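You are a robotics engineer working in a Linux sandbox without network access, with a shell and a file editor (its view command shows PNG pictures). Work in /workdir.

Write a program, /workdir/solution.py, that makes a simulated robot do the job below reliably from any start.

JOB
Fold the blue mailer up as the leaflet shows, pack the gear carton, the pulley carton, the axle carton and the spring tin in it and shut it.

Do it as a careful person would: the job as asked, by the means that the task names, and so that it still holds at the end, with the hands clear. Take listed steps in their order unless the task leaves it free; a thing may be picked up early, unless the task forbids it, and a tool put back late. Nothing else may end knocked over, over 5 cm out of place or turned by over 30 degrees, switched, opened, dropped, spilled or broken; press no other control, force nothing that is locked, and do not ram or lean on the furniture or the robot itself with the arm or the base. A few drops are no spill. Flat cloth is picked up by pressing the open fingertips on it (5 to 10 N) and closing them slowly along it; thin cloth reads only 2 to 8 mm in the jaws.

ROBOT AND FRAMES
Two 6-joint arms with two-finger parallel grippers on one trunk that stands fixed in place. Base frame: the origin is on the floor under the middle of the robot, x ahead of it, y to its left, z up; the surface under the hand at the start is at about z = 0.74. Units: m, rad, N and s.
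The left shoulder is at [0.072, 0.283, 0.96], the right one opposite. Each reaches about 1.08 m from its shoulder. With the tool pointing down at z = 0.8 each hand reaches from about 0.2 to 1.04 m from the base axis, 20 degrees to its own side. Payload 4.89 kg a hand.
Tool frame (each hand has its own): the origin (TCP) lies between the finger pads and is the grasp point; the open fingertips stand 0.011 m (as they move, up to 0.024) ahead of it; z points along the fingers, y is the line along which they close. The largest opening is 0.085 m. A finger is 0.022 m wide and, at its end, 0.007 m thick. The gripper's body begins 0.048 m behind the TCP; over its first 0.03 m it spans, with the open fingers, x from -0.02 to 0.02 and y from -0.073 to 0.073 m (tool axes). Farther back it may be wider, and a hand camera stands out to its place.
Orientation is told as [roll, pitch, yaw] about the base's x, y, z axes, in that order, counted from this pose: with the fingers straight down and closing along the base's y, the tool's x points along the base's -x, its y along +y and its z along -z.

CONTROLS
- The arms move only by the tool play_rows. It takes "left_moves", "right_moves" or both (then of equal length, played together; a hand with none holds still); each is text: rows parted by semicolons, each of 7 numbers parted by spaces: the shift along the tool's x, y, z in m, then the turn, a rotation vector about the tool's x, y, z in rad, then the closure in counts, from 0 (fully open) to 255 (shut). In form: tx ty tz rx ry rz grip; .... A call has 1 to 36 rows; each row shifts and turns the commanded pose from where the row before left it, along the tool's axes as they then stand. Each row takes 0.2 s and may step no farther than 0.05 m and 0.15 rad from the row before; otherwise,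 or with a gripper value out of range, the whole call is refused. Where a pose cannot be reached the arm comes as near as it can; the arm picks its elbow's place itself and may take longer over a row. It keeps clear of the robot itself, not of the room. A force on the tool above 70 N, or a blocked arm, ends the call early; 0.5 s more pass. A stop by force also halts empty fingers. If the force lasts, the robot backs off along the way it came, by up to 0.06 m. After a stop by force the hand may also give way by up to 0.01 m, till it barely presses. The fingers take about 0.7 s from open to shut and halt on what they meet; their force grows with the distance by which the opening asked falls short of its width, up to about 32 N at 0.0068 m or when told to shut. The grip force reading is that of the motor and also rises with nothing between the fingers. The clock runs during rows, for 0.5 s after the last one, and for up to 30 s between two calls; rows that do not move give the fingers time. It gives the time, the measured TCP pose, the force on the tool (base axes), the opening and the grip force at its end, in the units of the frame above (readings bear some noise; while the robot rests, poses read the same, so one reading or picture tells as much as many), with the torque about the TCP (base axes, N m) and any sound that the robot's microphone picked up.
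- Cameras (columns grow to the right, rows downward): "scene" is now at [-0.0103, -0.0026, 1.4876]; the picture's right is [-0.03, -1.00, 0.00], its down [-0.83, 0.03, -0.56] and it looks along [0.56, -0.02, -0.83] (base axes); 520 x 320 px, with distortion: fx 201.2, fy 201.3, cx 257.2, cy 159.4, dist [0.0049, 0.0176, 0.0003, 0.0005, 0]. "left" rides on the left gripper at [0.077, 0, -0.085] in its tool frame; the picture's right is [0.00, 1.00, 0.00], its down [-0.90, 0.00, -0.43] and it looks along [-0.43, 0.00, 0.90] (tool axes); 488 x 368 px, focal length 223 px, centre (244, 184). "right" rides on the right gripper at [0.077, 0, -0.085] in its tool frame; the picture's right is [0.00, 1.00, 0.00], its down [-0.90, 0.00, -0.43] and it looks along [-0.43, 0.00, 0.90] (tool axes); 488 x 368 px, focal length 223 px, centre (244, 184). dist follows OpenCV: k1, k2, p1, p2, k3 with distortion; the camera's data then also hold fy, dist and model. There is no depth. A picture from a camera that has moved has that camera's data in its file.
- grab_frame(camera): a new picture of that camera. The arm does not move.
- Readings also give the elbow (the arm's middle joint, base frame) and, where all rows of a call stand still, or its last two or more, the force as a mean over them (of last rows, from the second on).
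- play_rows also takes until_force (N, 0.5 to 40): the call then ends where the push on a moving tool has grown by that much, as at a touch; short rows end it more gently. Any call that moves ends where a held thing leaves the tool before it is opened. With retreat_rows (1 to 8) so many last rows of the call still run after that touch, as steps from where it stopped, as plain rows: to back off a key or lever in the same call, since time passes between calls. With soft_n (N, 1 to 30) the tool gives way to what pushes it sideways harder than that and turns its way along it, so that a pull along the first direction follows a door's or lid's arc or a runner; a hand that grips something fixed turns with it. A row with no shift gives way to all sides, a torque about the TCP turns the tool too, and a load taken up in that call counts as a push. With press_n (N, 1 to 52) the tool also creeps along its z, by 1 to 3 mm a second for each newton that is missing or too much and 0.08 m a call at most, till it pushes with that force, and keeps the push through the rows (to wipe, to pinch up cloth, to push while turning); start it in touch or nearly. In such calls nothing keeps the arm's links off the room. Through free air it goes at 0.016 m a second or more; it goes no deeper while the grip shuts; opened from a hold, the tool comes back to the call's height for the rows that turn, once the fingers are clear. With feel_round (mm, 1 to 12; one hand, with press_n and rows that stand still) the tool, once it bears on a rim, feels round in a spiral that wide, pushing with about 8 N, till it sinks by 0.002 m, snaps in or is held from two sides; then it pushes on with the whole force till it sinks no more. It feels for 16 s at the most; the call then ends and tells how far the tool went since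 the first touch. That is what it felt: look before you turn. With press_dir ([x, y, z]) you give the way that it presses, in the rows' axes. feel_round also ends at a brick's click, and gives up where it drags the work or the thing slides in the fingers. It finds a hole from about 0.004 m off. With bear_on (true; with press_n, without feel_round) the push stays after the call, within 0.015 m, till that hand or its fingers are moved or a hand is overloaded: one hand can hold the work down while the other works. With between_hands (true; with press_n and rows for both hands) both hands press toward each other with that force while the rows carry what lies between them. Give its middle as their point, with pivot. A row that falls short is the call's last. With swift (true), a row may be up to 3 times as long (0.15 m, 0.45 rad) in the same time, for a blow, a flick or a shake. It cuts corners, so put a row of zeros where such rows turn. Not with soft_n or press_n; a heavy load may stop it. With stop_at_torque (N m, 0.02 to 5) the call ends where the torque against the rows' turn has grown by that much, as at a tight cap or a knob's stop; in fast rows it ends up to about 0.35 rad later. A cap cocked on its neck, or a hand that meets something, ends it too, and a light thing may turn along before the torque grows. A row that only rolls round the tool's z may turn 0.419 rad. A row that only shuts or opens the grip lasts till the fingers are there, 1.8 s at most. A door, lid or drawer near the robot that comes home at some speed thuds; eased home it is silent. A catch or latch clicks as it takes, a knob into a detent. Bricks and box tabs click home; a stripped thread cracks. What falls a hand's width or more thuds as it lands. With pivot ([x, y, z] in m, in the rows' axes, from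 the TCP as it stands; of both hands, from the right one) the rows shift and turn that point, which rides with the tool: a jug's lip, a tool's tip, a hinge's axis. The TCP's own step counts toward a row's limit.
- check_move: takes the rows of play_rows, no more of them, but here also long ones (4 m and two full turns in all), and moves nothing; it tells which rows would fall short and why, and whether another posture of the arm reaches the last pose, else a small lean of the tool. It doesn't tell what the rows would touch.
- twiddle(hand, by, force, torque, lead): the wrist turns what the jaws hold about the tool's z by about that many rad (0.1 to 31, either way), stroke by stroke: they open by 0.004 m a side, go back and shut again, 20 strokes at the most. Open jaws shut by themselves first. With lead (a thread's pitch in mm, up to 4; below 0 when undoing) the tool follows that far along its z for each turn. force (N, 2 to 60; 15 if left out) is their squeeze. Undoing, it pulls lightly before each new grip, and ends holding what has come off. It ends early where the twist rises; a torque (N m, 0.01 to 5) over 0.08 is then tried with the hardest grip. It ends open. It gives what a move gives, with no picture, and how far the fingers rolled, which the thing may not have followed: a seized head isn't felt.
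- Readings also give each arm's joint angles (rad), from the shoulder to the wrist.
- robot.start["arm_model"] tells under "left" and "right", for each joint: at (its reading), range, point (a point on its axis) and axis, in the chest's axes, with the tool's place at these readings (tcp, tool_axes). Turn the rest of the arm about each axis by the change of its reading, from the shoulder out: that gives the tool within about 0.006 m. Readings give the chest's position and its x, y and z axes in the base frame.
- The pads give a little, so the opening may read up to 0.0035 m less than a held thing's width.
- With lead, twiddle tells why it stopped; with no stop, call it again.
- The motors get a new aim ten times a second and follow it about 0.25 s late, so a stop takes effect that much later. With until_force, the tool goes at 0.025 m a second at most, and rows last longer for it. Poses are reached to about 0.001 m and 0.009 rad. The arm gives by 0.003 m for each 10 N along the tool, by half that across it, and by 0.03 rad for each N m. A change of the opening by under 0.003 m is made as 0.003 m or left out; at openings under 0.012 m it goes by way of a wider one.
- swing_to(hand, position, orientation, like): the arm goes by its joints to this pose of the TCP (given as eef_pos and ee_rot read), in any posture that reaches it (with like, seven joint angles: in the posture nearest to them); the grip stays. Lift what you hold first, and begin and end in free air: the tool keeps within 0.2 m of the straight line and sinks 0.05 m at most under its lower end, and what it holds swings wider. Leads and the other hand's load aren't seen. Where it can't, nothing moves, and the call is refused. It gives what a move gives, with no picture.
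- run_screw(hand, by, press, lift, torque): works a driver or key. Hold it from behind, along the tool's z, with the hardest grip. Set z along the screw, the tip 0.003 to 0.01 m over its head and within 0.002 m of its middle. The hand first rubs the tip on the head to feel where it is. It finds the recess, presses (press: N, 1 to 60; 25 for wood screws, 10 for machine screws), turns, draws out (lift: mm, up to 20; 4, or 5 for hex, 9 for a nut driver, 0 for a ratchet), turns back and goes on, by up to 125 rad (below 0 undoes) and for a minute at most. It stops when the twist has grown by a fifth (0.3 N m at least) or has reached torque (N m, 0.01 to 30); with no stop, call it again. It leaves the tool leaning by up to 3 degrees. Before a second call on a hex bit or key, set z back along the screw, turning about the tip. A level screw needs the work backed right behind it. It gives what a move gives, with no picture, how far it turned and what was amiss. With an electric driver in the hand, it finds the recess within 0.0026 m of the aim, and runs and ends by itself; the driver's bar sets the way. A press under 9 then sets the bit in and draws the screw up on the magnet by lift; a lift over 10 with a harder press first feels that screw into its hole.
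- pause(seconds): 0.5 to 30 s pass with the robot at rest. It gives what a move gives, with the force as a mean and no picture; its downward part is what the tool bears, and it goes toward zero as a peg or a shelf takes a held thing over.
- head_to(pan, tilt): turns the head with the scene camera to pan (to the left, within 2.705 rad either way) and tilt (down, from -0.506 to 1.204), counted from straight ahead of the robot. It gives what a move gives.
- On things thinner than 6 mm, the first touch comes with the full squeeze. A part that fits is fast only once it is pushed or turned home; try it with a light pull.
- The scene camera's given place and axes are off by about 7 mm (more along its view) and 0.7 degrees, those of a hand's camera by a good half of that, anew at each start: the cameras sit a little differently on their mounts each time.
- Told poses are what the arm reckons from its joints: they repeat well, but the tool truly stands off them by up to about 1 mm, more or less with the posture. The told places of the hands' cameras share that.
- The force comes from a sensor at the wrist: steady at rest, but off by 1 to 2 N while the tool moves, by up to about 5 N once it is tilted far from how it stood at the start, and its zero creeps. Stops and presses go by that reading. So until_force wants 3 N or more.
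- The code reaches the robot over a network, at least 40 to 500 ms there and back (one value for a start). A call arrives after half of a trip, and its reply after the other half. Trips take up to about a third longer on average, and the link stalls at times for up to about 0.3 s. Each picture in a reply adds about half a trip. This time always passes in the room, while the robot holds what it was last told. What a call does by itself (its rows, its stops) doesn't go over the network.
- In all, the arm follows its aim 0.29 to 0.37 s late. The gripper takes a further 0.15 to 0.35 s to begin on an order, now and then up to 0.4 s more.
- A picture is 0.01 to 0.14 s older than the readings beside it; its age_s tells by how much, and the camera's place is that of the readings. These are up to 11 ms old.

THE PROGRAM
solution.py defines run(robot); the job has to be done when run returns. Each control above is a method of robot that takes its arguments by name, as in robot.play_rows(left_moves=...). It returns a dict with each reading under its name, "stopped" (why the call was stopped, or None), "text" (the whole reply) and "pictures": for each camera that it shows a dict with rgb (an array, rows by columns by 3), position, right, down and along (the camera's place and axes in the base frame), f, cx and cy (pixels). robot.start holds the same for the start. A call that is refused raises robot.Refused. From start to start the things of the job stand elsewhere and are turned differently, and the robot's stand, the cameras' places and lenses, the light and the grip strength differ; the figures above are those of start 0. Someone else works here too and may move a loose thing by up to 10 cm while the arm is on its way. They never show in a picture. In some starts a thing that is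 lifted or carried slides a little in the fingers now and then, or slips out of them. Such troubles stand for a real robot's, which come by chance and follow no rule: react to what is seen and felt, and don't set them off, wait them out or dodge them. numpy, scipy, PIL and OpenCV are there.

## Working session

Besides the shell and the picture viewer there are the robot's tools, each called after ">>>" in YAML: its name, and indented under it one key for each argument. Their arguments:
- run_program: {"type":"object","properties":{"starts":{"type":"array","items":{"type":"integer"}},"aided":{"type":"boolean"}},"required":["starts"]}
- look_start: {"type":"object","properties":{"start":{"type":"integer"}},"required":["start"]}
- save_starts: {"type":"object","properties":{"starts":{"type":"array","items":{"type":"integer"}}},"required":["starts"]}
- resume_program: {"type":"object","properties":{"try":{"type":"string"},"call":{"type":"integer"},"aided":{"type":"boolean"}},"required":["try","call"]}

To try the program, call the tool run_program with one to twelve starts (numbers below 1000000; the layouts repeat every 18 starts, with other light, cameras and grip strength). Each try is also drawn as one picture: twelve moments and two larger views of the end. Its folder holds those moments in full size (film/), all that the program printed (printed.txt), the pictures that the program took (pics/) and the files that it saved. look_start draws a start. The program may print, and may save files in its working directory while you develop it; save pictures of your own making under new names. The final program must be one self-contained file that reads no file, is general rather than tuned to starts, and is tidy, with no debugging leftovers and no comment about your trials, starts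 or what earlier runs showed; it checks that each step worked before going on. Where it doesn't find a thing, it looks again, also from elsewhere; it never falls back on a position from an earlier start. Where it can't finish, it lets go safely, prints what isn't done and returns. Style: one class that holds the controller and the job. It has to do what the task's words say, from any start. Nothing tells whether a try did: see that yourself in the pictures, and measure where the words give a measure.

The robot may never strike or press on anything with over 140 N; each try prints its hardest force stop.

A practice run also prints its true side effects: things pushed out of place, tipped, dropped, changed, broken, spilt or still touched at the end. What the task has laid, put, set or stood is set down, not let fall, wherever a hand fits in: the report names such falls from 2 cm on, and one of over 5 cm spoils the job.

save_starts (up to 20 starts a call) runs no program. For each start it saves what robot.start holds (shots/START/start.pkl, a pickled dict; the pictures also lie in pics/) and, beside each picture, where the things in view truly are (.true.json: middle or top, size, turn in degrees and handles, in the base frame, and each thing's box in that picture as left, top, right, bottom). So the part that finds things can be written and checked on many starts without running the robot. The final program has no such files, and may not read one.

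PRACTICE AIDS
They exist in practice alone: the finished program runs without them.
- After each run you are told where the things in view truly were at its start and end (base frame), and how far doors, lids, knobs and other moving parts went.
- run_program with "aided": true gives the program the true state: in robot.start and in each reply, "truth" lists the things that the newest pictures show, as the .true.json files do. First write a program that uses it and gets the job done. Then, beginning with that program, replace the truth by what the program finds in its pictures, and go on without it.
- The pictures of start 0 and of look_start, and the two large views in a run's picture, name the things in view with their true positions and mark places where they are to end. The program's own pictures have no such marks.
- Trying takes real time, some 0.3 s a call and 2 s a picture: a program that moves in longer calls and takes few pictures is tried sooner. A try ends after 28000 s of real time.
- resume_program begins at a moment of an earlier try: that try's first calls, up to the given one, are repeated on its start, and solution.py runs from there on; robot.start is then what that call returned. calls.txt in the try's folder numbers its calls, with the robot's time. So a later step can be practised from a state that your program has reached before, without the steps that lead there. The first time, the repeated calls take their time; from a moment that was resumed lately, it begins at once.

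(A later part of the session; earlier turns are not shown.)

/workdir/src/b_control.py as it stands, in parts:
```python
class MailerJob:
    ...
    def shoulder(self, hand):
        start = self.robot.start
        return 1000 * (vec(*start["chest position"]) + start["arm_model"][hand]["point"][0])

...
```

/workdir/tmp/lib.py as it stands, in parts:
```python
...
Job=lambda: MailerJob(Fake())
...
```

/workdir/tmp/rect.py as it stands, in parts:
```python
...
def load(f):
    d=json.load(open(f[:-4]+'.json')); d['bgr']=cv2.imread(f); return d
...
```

```bash
cd /workdir; cat src/f_pack.py; cat tmp/lib.py tmp/p1.py tmp/r1.py
```

```text
    # ---------------------------------------------------------------- the items

    def item_place(self, name):
        """The item's middle in the mailer frame."""
        return self.to_mailer(vec(*self.items[name][:2], self.state["z"]))

    def in_mailer(self, name):
        return name in self.items and (abs(self.item_place(name)[:2]) < (100, 60)).all()

    def see_item(self, name, views, half):
        """Updates the item's place if the views show it near where it was; says whether they do."""
        height = ITEM_HEIGHT + CARD * self.in_mailer(name)
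        place = self.spot_item(name, views, self.items[name], half, height) if name in self.items else None
        if place is not None:
            self.items[name] = place
        return place is not None

    def search_item(self, name):
        """Looks all over the table for an item, from above each part of it in turn."""
        for hand in SIDE:
            self.park(hand)
        last = self.items.get(name, self.to_base(vec(-280, 0, 0)))
        for target, swing in ((last, 0), (last, 70), (self.frame[1], 0), (self.to_base(vec(-260, -150, 0)), -40),
                              (self.to_base(vec(-260, 170, 0)), 40), (self.to_base(vec(260, 0, 0)), 0)):
            target = vec(*target[:2], self.state["z"])
            hand = self.nearer_hand(target)
            self.move(hand, self.overhead(hand, target, 300, swing, 85))
            place = self.spot_item(name, self.look(hand, SCENE), target, 300)
            self.park(hand)
            if place is not None:
                self.items[name] = place
                return
        raise RuntimeError(f"the {name} was not found")

    def grips(self, name, any_way=False):
        """The ways to take an item, the roomiest first, as (clearance of the fingers, hand, azimuth, width)."""
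        item, place = ITEMS[name], self.items[name]
        centre = vec(*place[:2], self.state["z"] + 27)
        standing = self.to_base(np.array([point for point in self.to_mailer(self.border_points(self.state)) if point[2] > 30] or [(0, 0, 0)]))
        clearance = np.minimum(self.from_items(set(ITEMS) - {name}), self.distances(self.table["taken"]))
        turns = range(0, 360, 20) if item.rounding else (0, 90, 180, 270) if any_way and item.length < 75 else (item.grip_turn, item.grip_turn + 180)
        ways = []
        for hand in SIDE:
            for angle in turns:
                width, azimuth = item.length if angle % 180 == 0 else item.width, place[2] + angle + 90
                axes = pointing(azimuth)
                fingers = centre + np.outer((-1, 1), axes[:, 1]) * (width / 2 + 12)
                knuckles = centre + np.outer((-1, 0, 1), axes[:, 1]) * 60
                room = min(self.map_value(clearance, fingers).min() - 11, self.map_value(self.table["from tall"], knuckles).min() - 40,
                           np.linalg.norm((standing[:, None] - knuckles)[..., :2], axis=-1).min() - 22 if standing[:, 2].max() > centre[2] else 99,
                           min(self.leeway(hand, centre + (0, 0, up), axes) for up in (0, 120)) - 10)
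                preference = -abs(wrap(azimuth - heading(self.shoulder(hand) - centre))) / 60 - np.linalg.norm(centre - self.shoulder(hand)) / 50
                ways.append((min(room, 14) + preference, room, hand, azimuth, width))
        return [way[1:] for way in sorted(ways, reverse=True)]

    def pick(self, name, any_way=False):
        """Takes an item and lifts it; gives the hand and the width held."""
        if name not in self.items:
            self.search_item(name)
        hand = self.grips(name, any_way)[0][1]

        def over(height):
            _, _, azimuth, width = next(way for way in self.grips(name, any_way) if way[1] == hand)
            tcp = vec(*self.items[name][:2], self.state["z"] + height + self.tip_length(width))
            return Pose(tcp, pointing(azimuth), min(width + 14, 85)), width

        pose = over(150)[0]
        self.move(hand, self.in_reach(hand, pose._replace(tcp=vec(*pose.tcp[:2], max(pose.tcp[2], self.goal[hand].tcp[2])))), pose)
        for height in (150, 90, 90, 90):
            before = self.items[name]
            if not self.see_item(name, self.look(hand, SCENE) if height > 100 else self.look(hand), 130):
                self.search_item(name)
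                raise RuntimeError(f"the {name} was not where it had been")
            moved = np.linalg.norm(self.items[name][:2] - before[:2])
            if height < 100 and moved < 8:
                break
            self.move(hand, over(90)[0])
        pose, width = over(28)
        self.move(hand, pose)
        self.touch_down(hand, 25.5, 6)
        if self.goal[hand].tcp[2] > pose.tcp[2] - 19:
            raise RuntimeError(f"a finger came down on something beside the {name}")
        self.set_jaws(hand, width - 6, 5)
        self.shift(hand, (0, 0, 30), step=10)
        self.check_grip(hand, name, width)
        return hand, width

    def check_grip(self, hand, name, width):
        if not width - 4.2 < self.opening(hand) < width + 3:
            raise RuntimeError(f"the {name} is not in the jaws")

    def carry(self, hand, name, width, *stops):
        """Takes the held item through stops (point of the mailer frame, azimuth)."""
        for point, azimuth in stops:
            self.move(hand, self.pose(point, pointing(azimuth), width)._replace(width=self.goal[hand].width), step=30)
            self.check_grip(hand, name, width)

    def set_down(self, hand, name, width):
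        """Lowers the held item till it stands, and lets go."""
        self.touch_down(hand, 26)
        jaws = heading(self.goal[hand].axes[:, 1])
        self.items[name] = vec(*self.goal[hand].tcp[:2], jaws + (90 if width < ITEMS[name].length else 0))
        self.set_jaws(hand, width + 7)
        self.shift(hand, (0, 0, 90))
        self.see_item(name, self.look(hand), 30)

    def set_aside(self, name, from_work):
        """Puts an item on a free spot of the table nearby; `from_work` maps the distance from what must stay free."""
        def once():
            hand, width = self.pick(name, any_way=True)
            grid, axes = self.table["grid"], self.goal[hand].axes
            room = np.min([from_work, self.from_items(set(ITEMS) - {name}) - 8, self.distances(self.table["taken"]) - 8,
                           self.table["from edge"] + 12, self.table["from tall"] - 30]
                          + [45 + self.leeway(hand, grid + (0, 0, up), axes) for up in (25, 175)], axis=0)
            score = np.minimum(room, 64) - np.linalg.norm(grid[..., :2] - self.items[name][:2], axis=-1) / 25
            spot, azimuth = self.to_mailer(grid.reshape(-1, 3)[score.argmax()]), heading(axes[:, 0]) - self.state["yaw"]
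            height = (0, 0, 45 if self.state["back"] < 30 else 100)
            self.carry(hand, name, width, (self.item_place(name) + height, azimuth), (spot + height, azimuth), (spot + (0, 0, 18), azimuth))
            self.set_down(hand, name, width)
            self.park(hand)

        self.attempt(f"setting the {name} aside", once)

    def push_item(self, name):
        """Pushes an item along the mailer's floor to its slot, with the shut fingertips."""
        hand, axes, slot = LEFT, pointing(-90), vec(*ITEMS[name].slot, 0)
        place = self.item_place(name)
        direction = np.sign(slot - place) * (abs(slot - place) == abs(slot - place).max())
        behind = place - np.arange(70)[:, None] * direction
        reach = (self.outside_item(name, self.items[name], self.to_base(behind))[0] < 0).sum() + abs(direction) @ (5.5, 11, 0)
        start, end = (np.clip(point, (-50, -36, 0), (52, 32, 0)) + (0, 0, 8)
                      for point in (place - (reach + 9) * direction, place + ((slot - place) @ direction - reach) * direction))
        self.move(hand, self.pose((*start[:2] * (1, 0.5), 105), axes, 30), self.pose((*start[:2], 80), axes), rows=3)
        self.move(hand, self.pose((*start[:2], 32), axes))
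        if self.touch_down(hand, 24) < 12:
            self.move(hand, self.pose(end, axes), step=6)
            self.shift(hand, -6 * direction)
            self.items[name][:2] += (self.frame[0] @ direction)[:2] * ((slot - place) @ direction)
        self.rise(hand, 90)
        self.move(hand, self.pose((0, -15, 135), axes, 70))
        self.see_item(name, self.look(hand), 40)

    def pack(self, name):
        """Lays an item in the mailer and pushes it to its slot."""
        item = ITEMS[name]
        if not self.in_mailer(name):
            if name in self.items and self.grips(name)[0][0] < 2:
                self.set_aside(name, self.needed_room(vec(self.state["x"], self.state["y"], self.state["yaw"])[None], []) - 50)
            hand, width = self.pick(name)
            side, (x, y) = SIDE[hand], item.drop
            azimuth = -90 + side * item.grip_turn
            held = heading(self.goal[hand].axes[:, 0]) - self.state["yaw"]
            start = self.item_place(name)
            entry = [(190 * np.sign(start[0]), -15, 105)] if start[1] > -70 else []
            near = y - 8 * (name == "pulley carton")
            self.carry(hand, name, width, (start + (0, 0, 105), held), *[(point, azimuth) for point in entry],
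                       ((x, min(y, -15), 105), azimuth), ((x, near, 100), azimuth), ((x, near, 26), azimuth), ((x, y, 24), azimuth))
            self.set_down(hand, name, width)
            if hand == RIGHT:
                self.move(hand, self.perch(hand))
        for _ in range(3):
            if abs(self.item_place(name)[:2] - item.slot).max() < 7:
                break
            self.push_item(name)
        if not self.in_mailer(name):
            raise RuntimeError(f"the {name} is not in the mailer")
        self.move(LEFT, self.perch(LEFT))

import json,glob,pickle,time,sys,os
exec(''.join(open('/workdir/src/'+f).read() for f in sorted(os.listdir('/workdir/src')) if f[0] in 'abcdefg' and f.endswith('.py')))
np.set_printoptions(precision=2,suppress=True,linewidth=200)
class Fake:
    start=pickle.load(open('/workdir/shots/0/start.pkl','rb')); Refused=ValueError
Job=lambda: MailerJob(Fake())
def fake(J,f,w=0):
    """view from a saved picture; own gripper derived from the camera's place"""
    d=json.load(open(f[:-4]+'.json')); d['rgb']=cv2.imread(f)[...,::-1]; cam=f[:-4].split('_')[-1]; r={}
    for h in SIDE: r.update({h+'_eef_pos':[0,-2*SIDE[h],2],h+'_ee_rot':[0,0,0],h+'_gripper_width':w/1000,h+'_elbow':[-.3,-SIDE[h],1.3]})
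    if cam!='scene':
        A=np.array([d['right'],d['down'],d['along']]).T; T=np.array([[0,1,0],[-.904,0,-.428],[-.428,0,.904]]).T
        Q=A@T.T; r[cam+'_eef_pos']=np.array(d['position'])-Q@[.077,0,-.085]; r[cam+'_ee_rot']=Rotation.from_matrix(Q@POINTING_DOWN).as_euler('xyz')
    J.reply=r; return J.view_of(cam,d)
def draw(J,v,state,search=3,sc=2):
    im=cv2.resize(np.uint8(v['rgb'][...,::-1]*(0.6+0.4*v['clear'][...,None])+(1-v['clear'][...,None])*[0,40,0]),None,fx=sc,fy=sc,interpolation=cv2.INTER_CUBIC)
    ch,n,found,w=J.match_borders(v,state,search); p=J.project(v,J.border_points(state)[ch],state)
    for a,b,c in zip(p,found,w):
        ok=np.linalg.norm(a-b)<1
        cv2.circle(im,tuple(np.int32((a*sc+(sc-1)/2)*16)),20,(0,0,255) if c<.15 else (0,255,0) if ok else (0,255,255),-1,cv2.LINE_AA,4)
    return im
def survey(s):
    d=f'/workdir/runs/034_start{s}/'; fs=sorted(glob.glob(d+'pics/*.png'))[4:]; out=[]
    for f in fs:
        if 'scene' in f and out: break
        out.append(f)
    return out[:11],pickle.load(open(d+'truth.pkl','rb'))
exec(open('/workdir/tmp/lib.py').read())
ST={'walls':{},'right ears':{'back':87,'front':88,'left back ear':-17,'right back ear':-17,'left front ear':-23,'right front ear':-23},
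'left side':{'right back ear':89,'right front ear':89},'right side':{'left back ear':89,'left front ear':89,'left outer wall':90,'left rim':90,'left inner wall':90},
'lid flaps':{'right outer wall':90,'right rim':90,'right inner wall':90,'right wing':92},'shutting':{'left wing':92,'lid':-31,'tuck':50}}
outs=[]
for s in [int(a) for a in sys.argv[1:]] or range(18,30):
    J=Job(); J.state,J.table,J.items,J.table_colour=pickle.load(open(f'tmp/map{s}.pkl','rb')); g=J.table['grid']; o=''
    im=np.zeros((*g.shape[:2],3),np.uint8); im[J.table['from edge']>0]=200; im[J.table['taken']]=90; im[J.table['from tall']==0]=50; im[J.from_items(ITEMS)<0]=(0,150,0)
    im=cv2.resize(im,None,fx=2,fy=2,interpolation=0)
    def ol(c): cv2.drawContours(im,[2*k for k in cv2.findContours(np.uint8(J.silhouette(J.state,g)),0,1)[0]],-1,c,1)
    ol((255,0,0)); t0=time.time()
    for k,(n,ch) in enumerate(ST.items()):
        J.state.update(ch); way=J.plan_slide(n)
        room=J.needed_room(way,[n]); blk=[i[0] for i in J.items if room[J.from_items([i])<0].min()<6] if len(way)>1 else []
        J.state.update(zip(('x','y','yaw'),way[-1])); ax,org=J.frame
        lw=min(J.leeway(h,org+ax@(p-24.5*Q[:,2]),ax@Q) for h,p,Q in J.stages()[n][0])
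        o+=' | '+('%d:%d,%d,%d%s '%(len(way)-1,*way[-1],''.join(blk)) if len(way)>1 else '')+'L%d'%lw
        if len(way)>1: ol([(0,0,255),(0,140,255),(255,0,255),(0,255,255),(255,255,0),(255,255,255)][k])
    print(s,o,'%.1fs'%((time.time()-t0)/6)); outs.append(im.transpose(1,0,2)[::-1,::-1][80:480,70:510])
while len(outs)%4: outs.append(outs[0]*0)
cv2.imwrite('tmp/a.png',np.vstack([np.hstack(outs[i:i+4]) for i in range(0,len(outs),4)]))
exec(open('dev/core.py').read()); exec(open('dev/steps.py').read())
K={'hold':(L,V(-178,0,0),ori(180,-30)),'bl0':(R,V(-119,233,60),ori(20)),'bl1':(R,V(-119,80,170),ori(0,-10,15)),'bl2':(R,V(-125,125,200),ori(0)),'front':(R,V(-85,-132,0),ori(0)),'fp':(R,V(-78,-60,55),ori(0,0,-12)),
'bp':(R,V(-70,115,50),ori(0,0,40)),'bp2':(R,V(-70,150,150),ori(0,0,25)),'tilt':(R,V(146,61,255),ori(0,10))}
for sx,h in ((-1,L),(1,R)):
    for n,a in (('be0',(1,-36,100)),('be60',(1,60)),('fe0',(-1,-36,100)),('fe',(-1,90))): K[n+h[0]]=(h,*earpose(sx,*a))
    K['hw'+h[0]]=(h,V(45*sx,-61.5,38),ori(90-90*sx,20*sx)); K['side'+h[0]]=(h,V(247*sx,0,60),ori(-90)); K['side2'+h[0]]=(h,V(104*sx,0,100),ori(-90))
    K['wing'+h[0]]=(h,V(188*sx,114,163),ori(90+90*sx,62*sx)); K['wing2'+h[0]]=(h,V(75*sx,50,135),ori(90+90*sx,62*sx))
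K.update(tuck=(L,V(0,61,294),ori(180)),tuck2=(L,V(0,150,155),ori(180,0,-29)),close0=(L,V(0,115,260),ori(180,0,18)),close=(L,V(0,-74,68),ori(180,0,-25)),top=(R,V(110,-5,66),ori(0,17)))
def margins(h,p,Q,X,Y,yaw):
    MR=Rz(yaw); Q=MR@Q; z=Q[:,2]; o=MR@p-24.5*z; tcp=np.dstack([X+o[0],Y+o[1],X*0+740+o[2]]); sg=1 if h==L else -1
    P5=tcp-242*z; d=P5-V(60,420*sg,960); dd=np.hypot(d[...,0],d[...,1]); r=np.sqrt(np.maximum(dd**2-133**2,1))
    az=np.arctan2(d[...,1],d[...,0])+sg*np.arctan2(133,r); tr=z[0]*np.cos(az)+z[1]*np.sin(az); n=np.hypot(tr,z[2]); u0,u1=-z[2]/n,tr/n
    D4=np.hypot(r-100*u0,d[...,2]-100*u1)
    q6=np.degrees(np.arccos(np.clip(u0*(Q[0,0]*np.cos(az)+Q[1,0]*np.sin(az))+u1*Q[2,0],-1,1)))
    return {'far':817-D4,'near':np.minimum(D4-158,dd-160),'trunk':np.minimum(tcp[...,0],P5[...,0])-205,'other':np.hypot(P5[...,0]-60,P5[...,1]+420*sg)-285,'q6':(q6-5)*4}
X,Y=np.meshgrid(np.arange(300,760,5.),np.arange(-520,200,5.))

outs=[]
for yaw in (-30,-45,-60,-75,-90,-105,-120,-135):
    M={(k,c):v for k,q in K.items() for c,v in margins(*q,X,Y,yaw).items()}; A=np.array(list(M.values())); m=A.min(0); w=A.argmin(0); names=list(M)
    im=cv2.applyColorMap(np.uint8(np.clip(m//20+2,0,6)*42),cv2.COLORMAP_VIRIDIS); im[m<-20]=255
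    im=cv2.resize(im.transpose(1,0,2)[::-1,::-1],None,fx=3,fy=3,interpolation=0); px=lambda x,y:(int((195-y)*.6),int((755-x)*.6))
    for x in range(300,760,100): cv2.line(im,px(x,195),px(x,-520),(150,150,150)); cv2.putText(im,str(x),px(x,195),0,.4,(0,0,0))
    for y in range(-500,200,100): cv2.line(im,px(300,y),px(755,y),(150,150,150)); cv2.putText(im,str(y),px(305,y),0,.4,(0,0,0))
    cv2.putText(im,'yaw %d best %d'%(yaw,m.max()),(150,15),0,.5,(0,0,0))
    for i in np.unique(w):
        k=(w==i)&(m>-30)&(m<15)
        if k.sum()>12: cv2.putText(im,'%s %s'%names[i],px(X[k].mean(),Y[k].mean()+30),0,.4,(0,0,255))
    outs.append(im)
cv2.imwrite('tmp/a.png',np.vstack([np.hstack(outs[:4]),np.hstack(outs[4:])]))
```

```bash
cd /workdir; cat > tmp/q1.py <<'E'
exec(open('/workdir/tmp/lib.py').read())
J=Job()
print(J.robot.start['arm_model']['left']); print(J.shoulder(LEFT),J.shoulder(RIGHT))
E
python3 tmp/q1.py; time python3 tmp/p1.py
```

```text
{'at': [-0.08814, -0.02182, 0.0, 1.88304, 1.86087, 1.57062, -0.08779], 'range': [[-2.96706, 2.96706], [-1.65806, 1.95477], [0.0, 0.0], [0.03491, 2.86234], [-1.15192, 4.76475], [-2.96706, 2.96706], [-3.05433, 3.05433]], 'point': [[0.06, 0.42, 0.0], [0.0722, 0.2825, 0.0], [0.0722, 0.2825, 0.0], [0.0514, 0.4122, 0.4249], [0.4255, 0.4453, 0.3126], [0.4367, 0.3188, 0.3126], [0.5363, 0.3275, 0.2126]], 'axis': [[0.0, 0.0, -1.0], [-0.088, 0.9961, 0.0], [0.0, 0.0, 0.0], [-0.088, 0.9961, 0.0], [0.088, -0.9961, 0.0], [0.9961, 0.088, -0.0004], [0.0004, 0.0002, 1.0]], 'slides': [False, False, False, False, False, False, False], 'tcp': [0.5362, 0.3275, 0.0705], 'tool_axes': [[-1.0, -0.0003, 0.0004], [-0.0003, 1.0, -0.0002], [-0.0004, -0.0002, -1.0]]}
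[ 59.9 420.1 960. ] [  59.9 -419.9  960. ]
18  | 11:501,16,-100gpa L40 | L145 | L184 | 4:541,36,-90a L217 | L169 | L69 2.8s
19  | 8:379,-452,-137s L36 | 14:499,-402,-112a L35 | L32 | L35 | 17:489,-262,-62as L35 | 20:579,-122,-17as L29 2.5s
20  | 7:463,-169,-87g L122 | L70 | L93 | L94 | L66 | 8:423,-89,-122 L39 2.6s
21  | 18:579,-178,-62g L38 | L97 | L86 | L54 | L40 | 5:629,-128,-37 L34 2.7s
22  | 11:373,-114,-88gs L34 | 9:453,-64,-108gpa L42 | L107 | L57 | L107 | L40 2.4s
23  | 18:623,-81,-137s L33 | 9:693,-1,-92a L195 | L157 | L192 | L36 | 8:673,18,-52 L38 2.4s
24  | 16:528,-42,-97s L36 | L145 | 5:578,-2,-82as L214 | L219 | L127 | L37 2.5s
25  | 4:420,-157,-86g L78 | L30 | L58 | L76 | L53 | 7:440,-87,-116 L37 2.6s
26  | 6:370,-107,-87s L30 | 8:450,-67,-107as L37 | L102 | L54 | L102 | L35 2.6s
27  | 14:510,-15,-119a L67 | L104 | L169 | 6:570,34,-94 L233 | L145 | L39 2.5s
28  | 2:566,-147,-57 L37 | L100 | L83 | L43 | L59 | 5:606,-97,-57 L37 2.3s
29  | 17:561,-22,-124 L42 | 13:601,-92,-59 L93 | L147 | L27 | L80 | L36 2.6s
real	3m4.023s
user	2m58.798s
sys	0m3.924s
```

```bash
cd /workdir; cat dev/core.py; cat last.sh show.py; ls runs | tail -15; ls runs/033*; python3 -c "
import pickle;t=pickle.load(open('runs/034_start18/truth.pkl','rb'))
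for k in t: print(str(k)[:900])"
```

```text
import time, json
import numpy as np, cv2
from scipy.spatial.transform import Rotation as Rot
np.set_printoptions(precision=4,suppress=True,linewidth=200)
R0=np.diag([-1.,1,-1]); D=np.pi/180
def rpy(R): return Rot.from_matrix(R@R0).as_euler('xyz')
def rv(v): return Rot.from_rotvec(v).as_matrix()
def lg(R): return Rot.from_matrix(R).as_rotvec()
def Rx(a): return rv([a*D,0,0])
def Ry(a): return rv([0,a*D,0])
def Rz(a): return rv([0,0,a*D])
V=lambda *a: np.array(a,float)
class Core:
    def __init__(s,robot):
        s.robot=robot; s.r=robot.start; s.cmd={}; s.g={}; s.f=open('log.txt','w'); s.truth={}; s.n=0; s.t0=time.time()
        for h in ('left','right'): s.cmd[h]=s.meas(h); s.g[h]=int(np.clip(round(255*(1-s.r[h+'_gripper_width']/0.0853)),0,255))
        s.take(robot.start)
    def log(s,*a): print(*a,file=s.f,flush=True)
    def meas(s,h): return V(*s.r[h+'_eef_pos']),Rot.from_euler('xyz',s.r[h+'_ee_rot']).as_matrix()@R0
    def take(s,r):
        if 'left_eef_pos' in r: s.r=r
        t=r.get('truth')
        if t:
            for x in (t['things'] if isinstance(t,dict) else t): s.truth[x['name']]=x
        return r
    def play(s,paths,**kw):
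        n=max(len(p) for p in paths.values())
        for i in range(0,n,36):
            a={}; start=dict(s.cmd)
            for h,P in paths.items():
                P=list(P)+[P[-1]]*(n-len(P)); p,R=s.cmd[h]; rows=[]
                for q,Q,g in P[i:i+36]:
                    rows.append(' '.join('%.6f'%x for x in np.r_[R.T@(q-p),lg(R.T@Q)])+' %d'%g); p,R=q,Q
                a[h+'_moves']=';'.join(rows); s.cmd[h]=(p,R); s.g[h]=g
            r=s.take(s.robot.play_rows(**a,**kw)); s.n+=1
            odd={k:v for k,v in r.items() if not k.startswith(('left_','right_','left joints','right joints','chest','head')) and k not in ('stopped','text','time','truth','pictures')}
            odd=[l for l in r['text'].split('\n') if not l.startswith(('left_still','right_still','time','left_e','left_w','left_m','left_g','left_j','right_e','right_w','right_m','right_g','right_j','chest','head','left joints','right joints'))]
            odd=[l for l in odd if 'changed by as much' not in l and 'stops so far' not in l]
            if odd: s.log('   !',*[o[:90] for o in odd])
            for l in r['text'].split('\n'):
                if 'click' in l or 'sound' in l: s.log('   SOUND',l[:150])
            if r['stopped'] or 'reach' in r['text']:
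                import re
                m=re.search(r'row (\d+)',r['stopped'] or '')
                for h in paths:
                    if m and 'lies on the row' in r['stopped']:
                        P=[start[h]]+list(paths[h])[i:]; k=min(int(m.group(1)),len(P)-1); (p,R,*_),(q,Q,*_)=P[k-1],P[k]
                        mp,mR=s.meas(h); d=q-p
                        u=np.clip((mp-p)@d/(d@d),-3,1) if d@d>1e-10 else 1
                        s.cmd[h]=(p+u*d,R@rv(lg(R.T@Q)*np.clip(u,0,1)))
                    else: s.cmd[h]=s.meas(h)
                break
        return r
    def line(s,a,b,step=0.04,turn=0.14,n=1):
        (p,R,g),(q,Q,k)=a,b; w=lg(R.T@Q)
        n=max(n,int(np.ceil(np.linalg.norm(q-p)/step)),int(np.ceil(np.linalg.norm(w)/turn)))
        return [(p+(q-p)*i/n,R@rv(w*i/n),k) for i in range(1,n+1)]
    def cur(s,h): return (*s.cmd[h],s.g[h])
    def go(s,h,p=None,R=None,g=None,step=0.04,n=1,**kw):
        c=s.cur(h)
        return s.play({h:s.line(c,(c[0] if p is None else p,c[1] if R is None else R,c[2] if g is None else g),step,n=n)},**kw)
    # mailer frame helpers (mm)
    def setM(s,x,y,yaw,z=0.74): s.Mp=V(x,y,z); s.MR=Rz(yaw)
    def M(s,p): return s.Mp+s.MR@V(*p)/1000
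    def toM(s,p): return s.MR.T@(V(*p)-s.Mp)*1000
    def P(s,pt,R,w=0,off=(0,0,0)):
        """pose with fingertip point (tool offset off from the middle of the tips) at pt"""
        Rb=s.MR@R
        return (s.M(pt)-Rb@(V(*off)+V(0,0,ext(w)))/1000,Rb,counts(w))
    def tip(s,h,off=(0,0,0)):
        p,R=s.meas(h); return s.toM(p+R@(V(*off)+V(0,0,ext(1000*s.r[h+'_gripper_width'])))/1000)
    def F(s,h): return s.MR.T@V(*s.r[h+'_wrist_force'])
    def path(s,h,poses,step=0.04,turn=0.14,n=1):
        out=[];c=s.cur(h)
        for q in poses: out+=s.line(c,q,step,turn,n); c=q
        return out
    def mv(s,h,*poses,step=0.04,turn=0.14,n=1,**kw):
        r=s.play({h:s.path(h,poses,step,turn,n)},**kw); s.rep(h); return r
    def mv2(s,L,R,step=0.04,turn=0.14,n=1,**kw):
        out={'left':[],'right':[]}; a,b=s.cur('left'),s.cur('right')
        for l,r in zip(L,R):
            k=max(len(s.line(a,l,step,turn,n)),len(s.line(b,r,step,turn,n)))
            out['left']+=s.line(a,l,step,turn,k); out['right']+=s.line(b,r,step,turn,k); a,b=l,r
        r=s.play(out,**kw); s.rep('left'); s.rep('right'); return r
    def rep(s,h):
        p,R=s.meas(h);q,Q=s.cmd[h]
        extra=[l for l in s.r['text'].split('\n') if not l.startswith(('time','left_','right_','chest','head','left joints','right joints','stopped'))]
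        f=lambda v,k=1: ' '.join('%.*f'%(k,x) for x in v)
        s.log('#%d%s'%(s.n,'*' if s.r['stopped'] else ''),h[0],f(s.tip(h)),'e',f(s.MR.T@(p-q)*1000),'F',f(s.F(h)),'w%.0f'%(1000*s.r[h+'_gripper_width']),'o',f(s.F('left' if h=='right' else 'right'),0))
    def look(s,*cams,tag=""):
        if not hasattr(s,"Mp"): s.setM(0,0,0)
        out={}
        for c in cams:
            r=s.take(s.robot.grab_frame(camera=c)); s.n+=1; s.pic=r['pictures'][c]
            for x in r.get('truth') or []:
                if x['name'].startswith('blue mailer ') and 'now' in x: out[''.join(w[0] for w in x['name'].split()[2:])+('F' if x['name'].endswith('tuck flap') else '')]=x['now']
        m=s.truth.get('blue mailer')
        s.log('LOOK #%d'%s.n,tag,cams,{k:v for k,v in out.items() if abs(v)>2.5},m and '@%.0f %.0f %.0f y%.0f t%.0f'%(*s.toM(m['centre']),m['yaw'],m['tilt']))
        return out
    def down(s,h,f=4,d=0.025):
        return s.mv(h,(s.cmd[h][0]-V(0,0,d),s.cmd[h][1],s.g[h]),step=0.003,until_force=f)
    def shift(s,h,d,**kw):
        return s.mv(h,(s.cmd[h][0]+s.MR@V(*d)/1000,s.cmd[h][1],s.g[h]),**kw)
    def bear(s,h,f=20):
        d=s.cmd[h][1].T@V(0,0,-1)
        r=s.mv(h,s.cur(h),n=4,press_n=f,press_dir=[float(x) for x in d],bear_on=True); s.cmd[h]=s.meas(h); return r
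    def press(s,h,poses,f,d,**kw):
        d=s.cmd[h][1].T@s.MR@V(*d); d/=np.linalg.norm(d)
        r=s.mv(h,*poses,press_n=f,press_dir=[float(x) for x in d],**kw); return r
    def edge(s,h,d,f=6,first=5,n=10):
        d=V(*d); f0=s.F(h)@d
        s.shift(h,d*first+V(0,0,-0.5),step=0.002)
        for i in range(n):
            x=f0-s.F(h)@d
            if x>f-0.7: return True
            s.shift(h,d*(1.8 if x<2.5 else max((f-x)/3,0.7)))
        return False
    def free(s,h,d=25):
        s.cmd[h]=s.meas(h); z=s.cmd[h][0][2]+d/1000
        for i in range(2):
            if z-s.cmd[h][0][2]>0.005: s.shift(h,(0,0,1000*(z-s.cmd[h][0][2]))); s.cmd[h]=s.meas(h)
    def hold(s,h,x,y,R,w=0,f=40,z=20):
        s.mv(h,s.P((x,y,max(z,s.tip(h)[2])),R,w),s.P((x,y,z),R,w)); s.down(h); s.bear(h,f)
    def trueM(s):
        m=s.truth['blue mailer']; s.setM(m['centre'][0],m['centre'][1],m['yaw'])
def ext(w): return np.interp(w,[0,18,31,45,58,72,85.3],[24.5,24.6,23.8,22.2,19.9,16,11.2])
def counts(w): return int(round(np.interp(w,[0,2.7,8,12.6,18,31.3,45.1,58.5,72.2,85.3],[255,245,230,215,200,160,120,80,40,0])))
def ori(az,lx=0,ly=0):
    """camera side toward azimuth az; wrist leans lx toward +x, then ly toward +y (mailer frame, degrees)"""
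    return Rx(-ly)@Ry(lx)@Rz(az+180)@R0
# last.sh [pattern] [starts regex]: logs of the last run
n=$(ls runs | sed 's/_.*//' | sort -n | tail -1); date +%H:%M
for d in runs/${n}_start${2:-*}; do echo $d; cat $d/log.txt | sed "s/the commanded pose now lies.*//; s/'//g; s/LOOK //; s/([a-z, ]*) //; s/: /:/g" | grep -E "${1:-.}"; done
import sys,glob,cv2,numpy as np,os
# show.py [run] pattern... -> tmp/a.png
a=sys.argv[1:]
runs=sorted(glob.glob('runs/*'),key=lambda d:int(os.path.basename(d).split('_')[0]))
d=runs[-1]; sc=1; nc=4
while a and a[0][0] in 'rsc' and '=' in a[0]:
    k,v=a.pop(0).split('=')
    if k=='r': d=glob.glob('runs/%03d*'%int(v))[0]
    if k=='s': sc=float(v)
    if k=='c': nc=int(v)
fs=[]
for p in a or ['*']: fs+=sorted(f for f in glob.glob(f'{d}/pics/{p}*.png') if p!='*' or '/000_' not in f)
ims=[]
for f in fs:
    im=cv2.imread(f)
    if 'scene' not in f: im=im[::-1,::-1].copy()
    im=cv2.resize(im,(int(488*sc),int(368*sc)),interpolation=cv2.INTER_CUBIC if sc>1 else cv2.INTER_AREA); cv2.putText(im,os.path.basename(f)[:-4],(5,im.shape[0]-8),0,0.6,(0,255,255),2); ims.append(im)
nc=min(nc,len(ims))
while len(ims)%nc: ims.append(ims[0]*0)
cv2.imwrite('tmp/a.png',np.vstack([np.hstack(ims[i:i+nc]) for i in range(0,len(ims),nc)])); print(d,len(fs))
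031_start10
032_start10
033_start10
034_start18
034_start19
034_start20
034_start21
034_start22
034_start23
034_start24
034_start25
034_start26
034_start27
034_start28
034_start29
calls.txt
film
film.png
log.txt
pics
printed.txt
solution.py
blue mailer
gear carton
blue mailer inside
pulley carton
axle carton
spring tin
blue mailer right back ear
blue mailer right wall top
blue mailer right inner wall
blue mailer right outer wall
red magnet
blue mailer right lid wing
steel yoke ring
leaflet
blue mailer right front ear
blue mailer back wall
blue mailer left inner wall
blue mailer left wall top
blue mailer left back ear
blue magnet
blue mailer left outer wall
blue mailer front wall
blue mailer lid
blue mailer left front ear
blue mailer left lid wing
blue mailer tuck flap
```

```bash
cd /workdir; python3 -c "
import pickle;t=pickle.load(open('runs/034_start18/truth.pkl','rb'))
for k in ['blue mailer','gear carton','blue mailer inside','blue mailer right wall top','blue mailer lid','leaflet','red magnet','blue mailer tuck flap']: print(str(t[k])[:700])"; cat runs/033_start10/printed.txt | tail -5; head -20 runs/033_start10/calls.txt; tail -3 runs/033_start10/calls.txt; cat dev/steps.py
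```

```text
{'name': 'blue mailer', 'centre': [0.59, -0.084, 0.741], 'size': [0.216, 0.123, 0.003], 'yaw': -81.0, 'tilt': 0, 'foot_top_z': [0.74, 0.743]}
{'name': 'gear carton', 'centre': [0.363, 0.074, 0.749], 'size': [0.07, 0.048, 0.018], 'yaw': 155.0, 'tilt': 0, 'foot_top_z': [0.74, 0.758]}
{'name': 'blue mailer inside', 'top': [0.594, -0.083, 0.743], 'size': [0.172, 0.096], 'yaw': -81.0}
{'name': 'blue mailer right wall top', 'centre': [0.619, -0.256, 0.741], 'moves': 'turns', 'axis': [-0.99, -0.16, 0.0], 'pivot': [0.618, -0.253, 0.741], 'now': 0.0, 'shut_open': [90.0, 0.0]}
{'name': 'blue mailer lid', 'centre': [0.772, -0.053, 0.741], 'moves': 'turns', 'axis': [0.16, -0.99, 0.0], 'pivot': [0.713, -0.063, 0.741], 'now': -0.0, 'shut_open': [90.0, 0.0]}
{'name': 'leaflet', 'centre': [0.847, 0.252, 0.873], 'size': [0.42, 0.193, 0.265], 'yaw': -39.0, 'tilt': 0, 'foot_top_z': [0.74, 1.005]}
{'name': 'red magnet', 'centre': [0.784, -0.367, 0.759], 'size': [0.012, 0.037, 0.039], 'yaw': -45.0, 'tilt': 0, 'foot_top_z': [0.74, 0.779]}
{'name': 'blue mailer tuck flap', 'centre': [0.859, -0.039, 0.741], 'handles': [[0.879, -0.036, 0.741]], 'moves': 'turns', 'axis': [0.16, -0.99, 0.0], 'pivot': [0.831, -0.044, 0.741], 'now': -0.0, 'shut_open': [90.0, 0.0]}
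1 0.1 s grab_frame
2 4.3 s play_rows
3 6.0 s play_rows
4 8.0 s play_rows
5 10.2 s play_rows
6 13.5 s play_rows
7 15.4 s play_rows
8 16.8 s play_rows
9 17.8 s play_rows
10 18.9 s play_rows
11 24.3 s play_rows
12 24.5 s grab_frame
13 28.5 s play_rows
14 28.7 s grab_frame
15 30.1 s play_rows
16 31.1 s play_rows
17 33.8 s play_rows
18 34.0 s grab_frame
19 35.7 s play_rows
20 35.9 s grab_frame
465 765.1 s grab_frame
466 765.5 s grab_frame
467 765.8 s grab_frame
L,R='left','right'
FACE=(0,-5.5,0)
def yo(Rm,d,k): return (0,np.sign(Rm[:,1]@V(*d))*k,0)
def front(s,W=R,X=-85):
    RR=ori(0)
    s.mv(W,s.P((X,-130,max(40,s.tip(W)[2])),RR,0,FACE),s.P((X,-130,7),RR,0,FACE))
    s.down(W); z0=s.tip(W)[2]; s.edge(W,(0,1,0),f=14)
    t=s.tip(W,FACE); r=-61.5-t[1]-4.5; s.log('edge',t)
    def arc(a,r): return V(X,-61.5-r*np.cos(a*D),1.5+r*np.sin(a*D))
    def at(a,r,d): return s.P(arc(a,r)-V(0,0,d),RR,0,FACE)
    def on(a,x=X): return s.P(arc(a,52)+V(x-X,-np.sin(a*D),-np.cos(a*D))*V(1,1.5,1.5),ori(0,0,-np.interp(a,[70,110],[0,15])),0,FACE)
    s.mv(W,*[at(b,r,2+b/20) for b in range(3,40,3)],*[at(39,r,4)]*8); s.look(W,tag=39)
    s.mv(W,at(30,66,4),at(15,70,4),s.P((X,-130,z0+1.5),RR,0,FACE)); s.look(W,tag='rest')
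    s.mv(W,*[at(b,np.interp(b,[12,50],[62,61]),np.interp(b,[12,50],[13,9])) for b in (12,16,20,25,30,35,40,45,50)]); s.look(W,tag=50)
    s.mv(W,at(60,62,9),at(70,63,10),on(80),on(90),n=2)
    s.mv(W,*[on(a,np.interp(a,[100,140],[X,X+15])) for a in (100,110,120,130,140,150,162)],n=2)
    s.take(s.robot.pause(seconds=7)); s.look(W,tag=160)
    s.mv(W,*[on(a) for a in (140,120,100,80)],s.P((X,-100,60),RR,0,FACE),s.P((X,-100,110),RR,0,FACE)); s.look(W,tag='free')
    return True
def back_lift(s,W=R,X=-119):
    OFF=(0,5.5,0); y0=228.2; n=V(np.sin(20*D),-np.cos(20*D),0)
    RR=ori(20)
    s.mv(W,s.P((X+40,120,150),ori(0)),s.P(V(X,y0,60)-6*n,RR,0,OFF),s.P(V(X,y0,7)-6*n,RR,0,OFF))
    s.down(W); z0=s.tip(W)[2]; s.edge(W,n,f=7)
    t=s.tip(W,OFF); s.log('edge',t); r0=t[1]-61.5; r=r0-3; X=t[0]+0.7
    def arc(a,r): return V(X,61.5+r*np.cos(a*D),1.5+r*np.sin(a*D))
    def at(a,r,d,ly=0): return s.P(arc(a,r)-d*V(0,np.sin(ly*D),np.cos(ly*D)),ori(np.interp(a,[10,60],[20,0]),-np.interp(a,[0,30],[0,10]),ly),0,OFF)
    def on(a,r,ly=0): return s.P(arc(a,r)+V(0,np.sin(a*D),-np.cos(a*D))*1.5,ori(0,-10,ly),0,OFF)
    s.mv(W,*[at(b,r-max(b-10,0)/10,2+b/10) for b in (1,2,4,6,8,10,13,16,20,24,28,*[31]*12)]); s.look(W,tag=28)
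    s.mv(W,at(24,r0+2,4),at(18,r0+8,5),at(10,r0+6,8),at(7,r0+3,8),at(0,r0+2,1-z0),step=0.01); s.look(W,tag='rest')
    s.edge(W,n,f=4.5,first=2.5); y=s.tip(W,OFF)[1]-61.5; h=7; a0=np.arctan2(h,y)/D; rc=np.hypot(y,h)-2.2; s.log('rc',rc)
    A=[a0+b for b in (1,3,5,8,12,17,23,29,35)]
    s.mv(W,*[at(b,rc,h+1,np.interp(b,[15,55],[0,15])) for b in A]); s.look(W,tag=40)
    s.mv(W,*[at(b,rc,h+1,np.interp(b,[15,55],[0,15])) for b in (46,52,58,66)]); s.look(W,tag=66)
    r=rc-h
    s.mv(W,*[on(b,r-(b-66)/20,np.interp(b,[90,120],[15,0])) for b in (72,80,90,100,110,120,130,140)],step=0.015); s.take(s.robot.pause(seconds=5)); s.look(W,tag='140')
    s.mv(W,*[on(b,r-3,np.interp(b,[90,120],[15,0])) for b in (125,110,95,80,68)],s.P((X-30,125,270),ori(0))); s.look(W,tag='rest')
def back_press(s,W=R,X=-70):
    OFF=(0,5.5,0)
    def on(a,ly): return s.P(V(X,61.5+52*np.cos(a*D)+1.5*np.sin(a*D),1.5+52*np.sin(a*D)-1.5*np.cos(a*D)),ori(0,0,ly),0,OFF)
    s.mv(W,s.P((X,0,290),ori(0)),s.P((X,150,290),ori(0,0,10)),s.P((X,150,150),ori(0,0,25)),s.P((X,115,50),ori(0,0,38),0,OFF),on(60,40)); s.look(W,tag='in')
    s.mv(W,*[on(a,np.interp(a,[75,90,110,130],[40,32,18,5])) for a in (70,80,90,100,115)],n=2); s.look(W,tag=115)
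    s.mv(W,*[on(a,5) for a in (125,135,145,153,162)],n=2)
    s.take(s.robot.pause(seconds=7)); s.look(W,'scene',tag=160)
    s.mv(W,on(140,5),on(120,15),on(100,30),on(80,40),s.P((X,130,60),ori(0,0,35)),s.P((X,150,150),ori(0,0,20)),s.P((X,150,290),ori(0))); s.look(W,'scene',tag='free')
def holdwall(s,H,sx,f=18,X=45,lean=20):
    """pinch the front wall away from side sx"""
    Rm=ori(90+90*sx,-lean*sx); x=-X*sx
    s.mv(H,s.P((x-30*sx,-61.5,130),Rm,35),s.P((x,-61.5,38),Rm,35)); s.mv(H,s.P((x,-61.5,38),Rm,0),n=6); s.bear(H,f)
def letgo(s,H):
    s.cmd[H]=s.meas(H); p,Q=s.cmd[H]; s.mv(H,(p,Q,counts(30)),n=4); s.cmd[H]=s.meas(H); s.free(H,120)
CORN=np.array([(a*x,b*y,-u) for x,y,u in ((11,5.5,0),(7.5,12,9.5),(11,5.5,30),(7.5,12,30)) for a in (1,-1) for b in (1,-1)])
def sup(R,n): return (-(CORN@R.T)@n).max()
def tilt_lid(s,W,l0,sx=1):
    def at(b,l,w=0,k=0,d=70):
        a=b+l-90
        return s.P((sx*(125+(d-70)*0.18),61.5+63*np.cos(b*D)-d*np.sin(a*D),1.5+63*np.sin(b*D)+d*np.cos(a*D)),ori(90-90*sx,10*sx,-a+k),w)
    s.mv(W,at(90,l0,70,d=190),at(90,l0,70,d=71)); s.mv(W,at(90,l0,0,d=71),n=6); s.look(W,tag='pinched')
    s.mv(W,at(85,l0-8,k=8),at(85,-5,k=9),*[at(85,-13,k=10)]*10,step=0.01); s.look(W,'scene',tag='tilted')
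    s.mv(W,at(90,-3),at(99,2,k=3),at(99,2,k=3),at(99,2,k=3),step=0.01); s.look(W,'scene',tag='square')
    s.mv(W,at(90,0),step=0.01); s.mv(W,at(90,0,50),n=5); s.mv(W,at(90,0,50,d=140)); s.look(W,'scene',tag='free')
def earpose(sx,sy,f,out=0,r=None):
    I=np.interp
    z=I(f,[0,100],[34,16]); r=r or I(f,[30,90],[41,45])
    e=V(sx*np.cos(f*D),-sy*np.sin(f*D),0); n=V(sx*np.sin(f*D),sy*np.cos(f*D),0)
    if sy<0: az,lx,ly=-90,I(f,[0,90,150],[10,14,5]),I(f,[100,145],[0,9])
    else: az,lx,ly=I(f,[0,30,60,90],[0,-30,-60,-90]),I(f,[0,30,60,90],[38,33,16,6]),I(f,[0,30,60,90],[0,-14,-22,-16])
    Rm=ori(az if sx>0 else 180-az,sx*lx,ly)
    return V(105*sx,61.5*sy,z)+r*e+(1.5+sup(Rm,n))*n-out*Rm[:,2],Rm
def ears(s,W,sx,top=152):
    for sy in (1,-1):
        p=lambda *a,**k: s.P(*earpose(sx,sy,*a,**k))
        s.mv(W,*([s.P((sx*235,105,200),ori(90-90*sx,20*sx))] if sy>0 else []),p(-36,100),p(-36))
        s.look(W,tag='ear0')
        s.mv(W,*[p(f) for f in np.linspace(-20,top,16)],step=0.01); s.take(s.robot.pause(seconds=6)); s.look(W,tag=top)
        s.mv(W,p(130),p(110),p(90),p(72),p(72,90)); s.look(W,tag='free')
def chain(A,S,d,off=1.5):
    u=lambda a: V(np.cos(a*D),np.sin(a*D))
    return V(108,1.5)+63.3*u(A)+6.9*u(A+min(0.7*S,97))+d*u(A+S)+off*u(A+S-90)
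def side(s,W,sx,Y=0):
    RR=ori(-90); n=V(-sx,0,0)
    def at(q,k=5.5,u=0,w=0): return s.P((sx*q[0],Y,q[1]-u),RR,w,yo(RR,n,k+w/2))
    s.mv(W,at((245,100)),at((245,7)))
    s.down(W); z0=s.tip(W)[2]; s.edge(W,n,f=6)
    t=s.tip(W,yo(RR,n,5.5)); s.log('edge',t); dx=V(sx*t[0]-239.7,z0)
    s.mv(W,*[at(chain(A,S,61.5)+dx-V(1.7,0.5)) for A,S in ((1,2),(2,5),(3,9),(3,14),(3,20),(3,27),(3,34),(3,42),(3,50))]); s.take(s.robot.pause(seconds=6)); s.look(W,tag='S50')
    s.mv(W,*[at(chain(3,S,61.5)+dx) for S in (40,30,20)],at((245,24)),at((247,4)),step=0.01); s.look(W,tag='rest')
    dx=V(0,0)
    s.mv(W,*[at(chain(A,S,61.5),11.5,20) for A,S in ((0,21),(3,27),(6,35),(10,43),(14,51),(18,59),(22,68))],step=0.01); s.look(W,tag='22,68')
    s.mv(W,*[at(chain(A,70,51),11.5,9.5) for A in (30,40,50)],*[at(chain(A,72,40)) for A in (60,70,80,86,91)],step=0.01); s.look(W,tag='91,72')
    for w in (10,20,30,40,50,60,70): s.mv(W,at(chain(89,76,40+w*0.17),0,0,w) if w>10 else at(chain(89,75,40),5.5,0,w),n=4)
    s.look(W,tag='open')
    def step(q,w,n=5):
        for k in range(3):
            if not s.mv(W,at(q,0,0,w),n=n)['stopped']: break
    for S in (90,105,120,132,144,152,159):
        q=chain(90,S,52); w=110+np.interp(S,[90,120],[5,0])-q[0]
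        step(q,w); s.look(W,tag=(S,round(w)))
        if s.F(W)[2]>20: break
    for w in (22,17,12): step((109.8-w,15.5),w); s.look(W,tag=w)
    step((104.5,15.5),0,8); s.look(W,tag='pinch')
    s.mv(W,s.P((sx*104.5,Y,14),RR,30),n=5); s.mv(W,s.P((sx*104.5,Y,110),RR,30)); s.look(W,tag='free')
def seat(s,W,sx):
    RR=ori(-90)
    s.mv(W,s.P((sx*101,0,100),RR,0),s.P((sx*101,0,72),RR,0)); s.down(W)
    for i in range(3): s.shift(W,(0,0,-3.5),n=4); s.look(W,tag='seat')
    s.free(W,50); s.look(W,tag='seated')
def holdtop(s,H,sx,f=25):
    Rm=ori(90-90*sx,17*sx); off=(-3,0,0)
    s.mv(H,s.P((sx*135,-5,125),Rm,50,off),s.P((sx*109.5,-5,76),Rm,50,off)); s.down(H); s.bear(H,f)
def lidpt(l,x,u,m): return V(x,61.5-u*np.sin(l*D)-m*np.cos(l*D),64.5+u*np.cos(l*D)-m*np.sin(l*D))
def wing(s,W,sx,l=0,top=158):
    Rm=Rx(l)@ori(90+90*sx,62*sx); front=Rx(l)@V(0,-1,0); k=np.sign(Rm[:,1]@front); u=70
    def at(x,m,w,out=0):   # pad-side tip edge of the front finger
        return s.P(lidpt(l,sx*x,u,m)-out*Rm[:,2],Rm,w,(0,k*w/2,0))
    FC=np.array([(a*x,k*y,-z) for x,y,z in ((11,0,0),(11,5.5,0),(7.5,12,9.5)) for a in (1,-1)])
    def on(f,r,w,dm=0):
        e=V(np.cos(f*D),np.sin(f*D)); o=V(np.sin(f*D),-np.cos(f*D)); n=V(sx*o[0],0,0)+o[1]*front
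        q=V(97,dm)+r*e+(1.5+(-(FC@Rm.T)@n).max())*o
        return at(q[0],q[1],w)
    s.mv(W,at(135,-24,60,60),at(132,-22,60)); s.look(W,tag='wing0')
    for F in ((0,8,16),(25,35),(45,55),(70,85),(100,)):
        s.mv(W,*[on(f,np.interp(f,[0,45,100],[35,38,42]),60,np.interp(f,[0,8,45,100],[0,9,10,6])) for f in F],step=0.008); s.look(W,tag=F[-1])
    for f in (112,124,134,143,151,top):
        w=42*np.sin(f*D)+4.5+np.interp(f,[112,135],[6,1])
        for i in range(3):
            if not s.mv(W,on(f,42,w,np.interp(f,[100,134],[6,0])),n=5)['stopped']: break
        s.look(W,tag=(f,round(w)))
    s.take(s.robot.pause(seconds=6))
    for f,w in ((140,38),(120,50),(95,62)):
        for i in range(3):
            if not s.mv(W,on(f,42,w),n=4)['stopped']: break
    p=on(80,42,62); s.mv(W,p,(p[0]-0.08*p[1][:,2],p[1],p[2])); s.look(W,tag='free')
def tuck(s,W,az,l0=0,X=0):
    def at(l,t,k=0,w=0,d=40): return s.P(lidpt(l,X,119.7,0)+d*V(0,-np.sin((l+t)*D),np.cos((l+t)*D)),ori(az,0,-(l+t+k)),w)
    s.mv(W,at(l0,0,0,70,110),at(l0,0,0,70)); s.mv(W,at(l0,0),n=6); s.mv(W,at(l0,0,8,0,37)); s.look(W,tag='pinched')
    for q in ((-3,12,14),(-12,28,10),(-30,50,6),(-48,72,4),(-62,88,3)): s.mv(W,at(*q,0,38),step=0.01); s.look(W,tag=q)
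    s.take(s.robot.pause(seconds=6))
    s.mv(W,at(-48,70,0,0,38),at(-34,52,0,0,38),step=0.01); s.mv(W,at(-34,52,0,50,38),n=5); s.mv(W,at(-34,52,0,50,110)); s.look(W,'scene',tag='free')

def pack(s,W):
    def pick(name,w,turn):
        s.look('scene'); t=s.truth[name]; c=s.toM(t['centre']); m=s.truth['blue mailer']['yaw']
        az=(t['yaw']+turn+90-m-130)%180+130 if name!='spring tin' else 270
        s.mv(W,s.P((c[0],c[1],130),ori(az),min(w+16,85))); s.look(W,tag=name); c=s.toM(s.truth[name]['centre'])
        s.mv(W,s.P((c[0],c[1],30),ori(az),min(w+16,85))); p=s.P((c[0],c[1],4),ori(az),w); s.mv(W,(p[0],p[1],s.g[W]),step=0.01)
        s.mv(W,(p[0],p[1],counts(w-6)),n=4); s.shift(W,(0,0,115)); s.look(W,tag='lifted'); return az
    def put(name,w,x,y,az0,az,dy=0):
        g=s.g[W]; at=lambda x,y,z,a: (*s.P((x,y,z),ori(a),w)[:2],g)
        s.mv(W,at(-190,-15,120,(az0+az)/2),at(x,-15,120,az),at(x,y-dy,100,az),at(x,y-dy,14,az),at(x,y,14,az)); s.down(W,d=0.012)
        s.mv(W,(*s.cmd[W][:2],counts(w+7)),n=4); s.shift(W,(0,0,60)); s.look(W,tag='put'); s.log(name,s.toM(s.truth[name]['centre']),s.truth[name]['yaw'])
    def push(name,a,b):
        s.mv(W,s.P((*a,70),ori(270)),n=5); s.mv(W,s.P((*a,8),ori(270))); s.mv(W,s.P((*b,8),ori(270)),step=0.006)
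        c=V(*b)+(V(*a)-b)*0.15; s.mv(W,s.P((*c,8),ori(270)),s.P((*c,90),ori(270)),s.P((0,-15,125),ori(270))); s.look(W,tag='pushed'); s.log(name,s.toM(s.truth[name]['centre']),s.truth[name]['yaw'])
        s.mv(W,s.P((-190,-15,130),ori(270)))
    put('gear carton',70,-15,28,pick('gear carton',70,0),270); push('gear carton',(38,28),(-3,28))
    put('pulley carton',60,-15,-22,pick('pulley carton',60,0),270,8); push('pulley carton',(33,-22),(-13,-22))
    put('axle carton',26,42,2,pick('axle carton',26,90),180); s.shift(W,(-20,-10,45)); s.mv(W,s.P((30,-15,110),ori(270),30)); push('axle carton',(42,-28),(42,14))
    put('spring tin',52,26,-14,pick('spring tin',52,0),270); s.mv(W,s.P((0,-15,125),ori(270)))
def close(s,W,l0,t0,X=0,az=180):
    def at(l,t,out=0):
        a=l+t; ly=np.interp(a,[20,90,170],[18,0,-25]); n=V(0,np.cos(a*D),np.sin(a*D)); v=V(0,np.cos(ly*D),-np.sin(ly*D))
        d,k=(35,5.5) if a+ly<90 else (24,-5.5)
        return s.P(lidpt(l,X,119.7,0)+d*V(0,-np.sin(a*D),np.cos(a*D))+(1.5+out)*n+k*v,ori(az,0,ly))
    p=at(l0,t0,14); s.mv(W,s.P((X,0,290),ori(az)),(p[0]+V(0,0,0.06),p[1],255),p); s.look(W,tag='close0')
    for Q in (((l0+5,t0,0),(-10,t0+2,-1),(5,t0+4,-1)),((18,68,-1.5),(30,80,-2)),((38,90,-2.5),(45,100,-3)),((50,107,-3),(55,112,-3)),((62,112,-3),),((69,110,-3),),((76,106,-3),)):
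        s.mv(W,*[at(*q) for q in Q],step=0.008); s.look(W,tag=Q[-1])
    s.mv(W,at(76,104,0),at(76,104,12),step=0.004); s.look(W,'scene',tag='loose')
    s.mv(W,s.P((X,-75,125),ori(az)),s.P((X,-45,125),ori(az)),s.P((X,-45,105),ori(az))); s.down(W,f=15,d=0.045); s.look(W,tag='pressed')
    s.take(s.robot.pause(seconds=4)); s.free(W,80); s.look(W,'scene',tag='shut')
```

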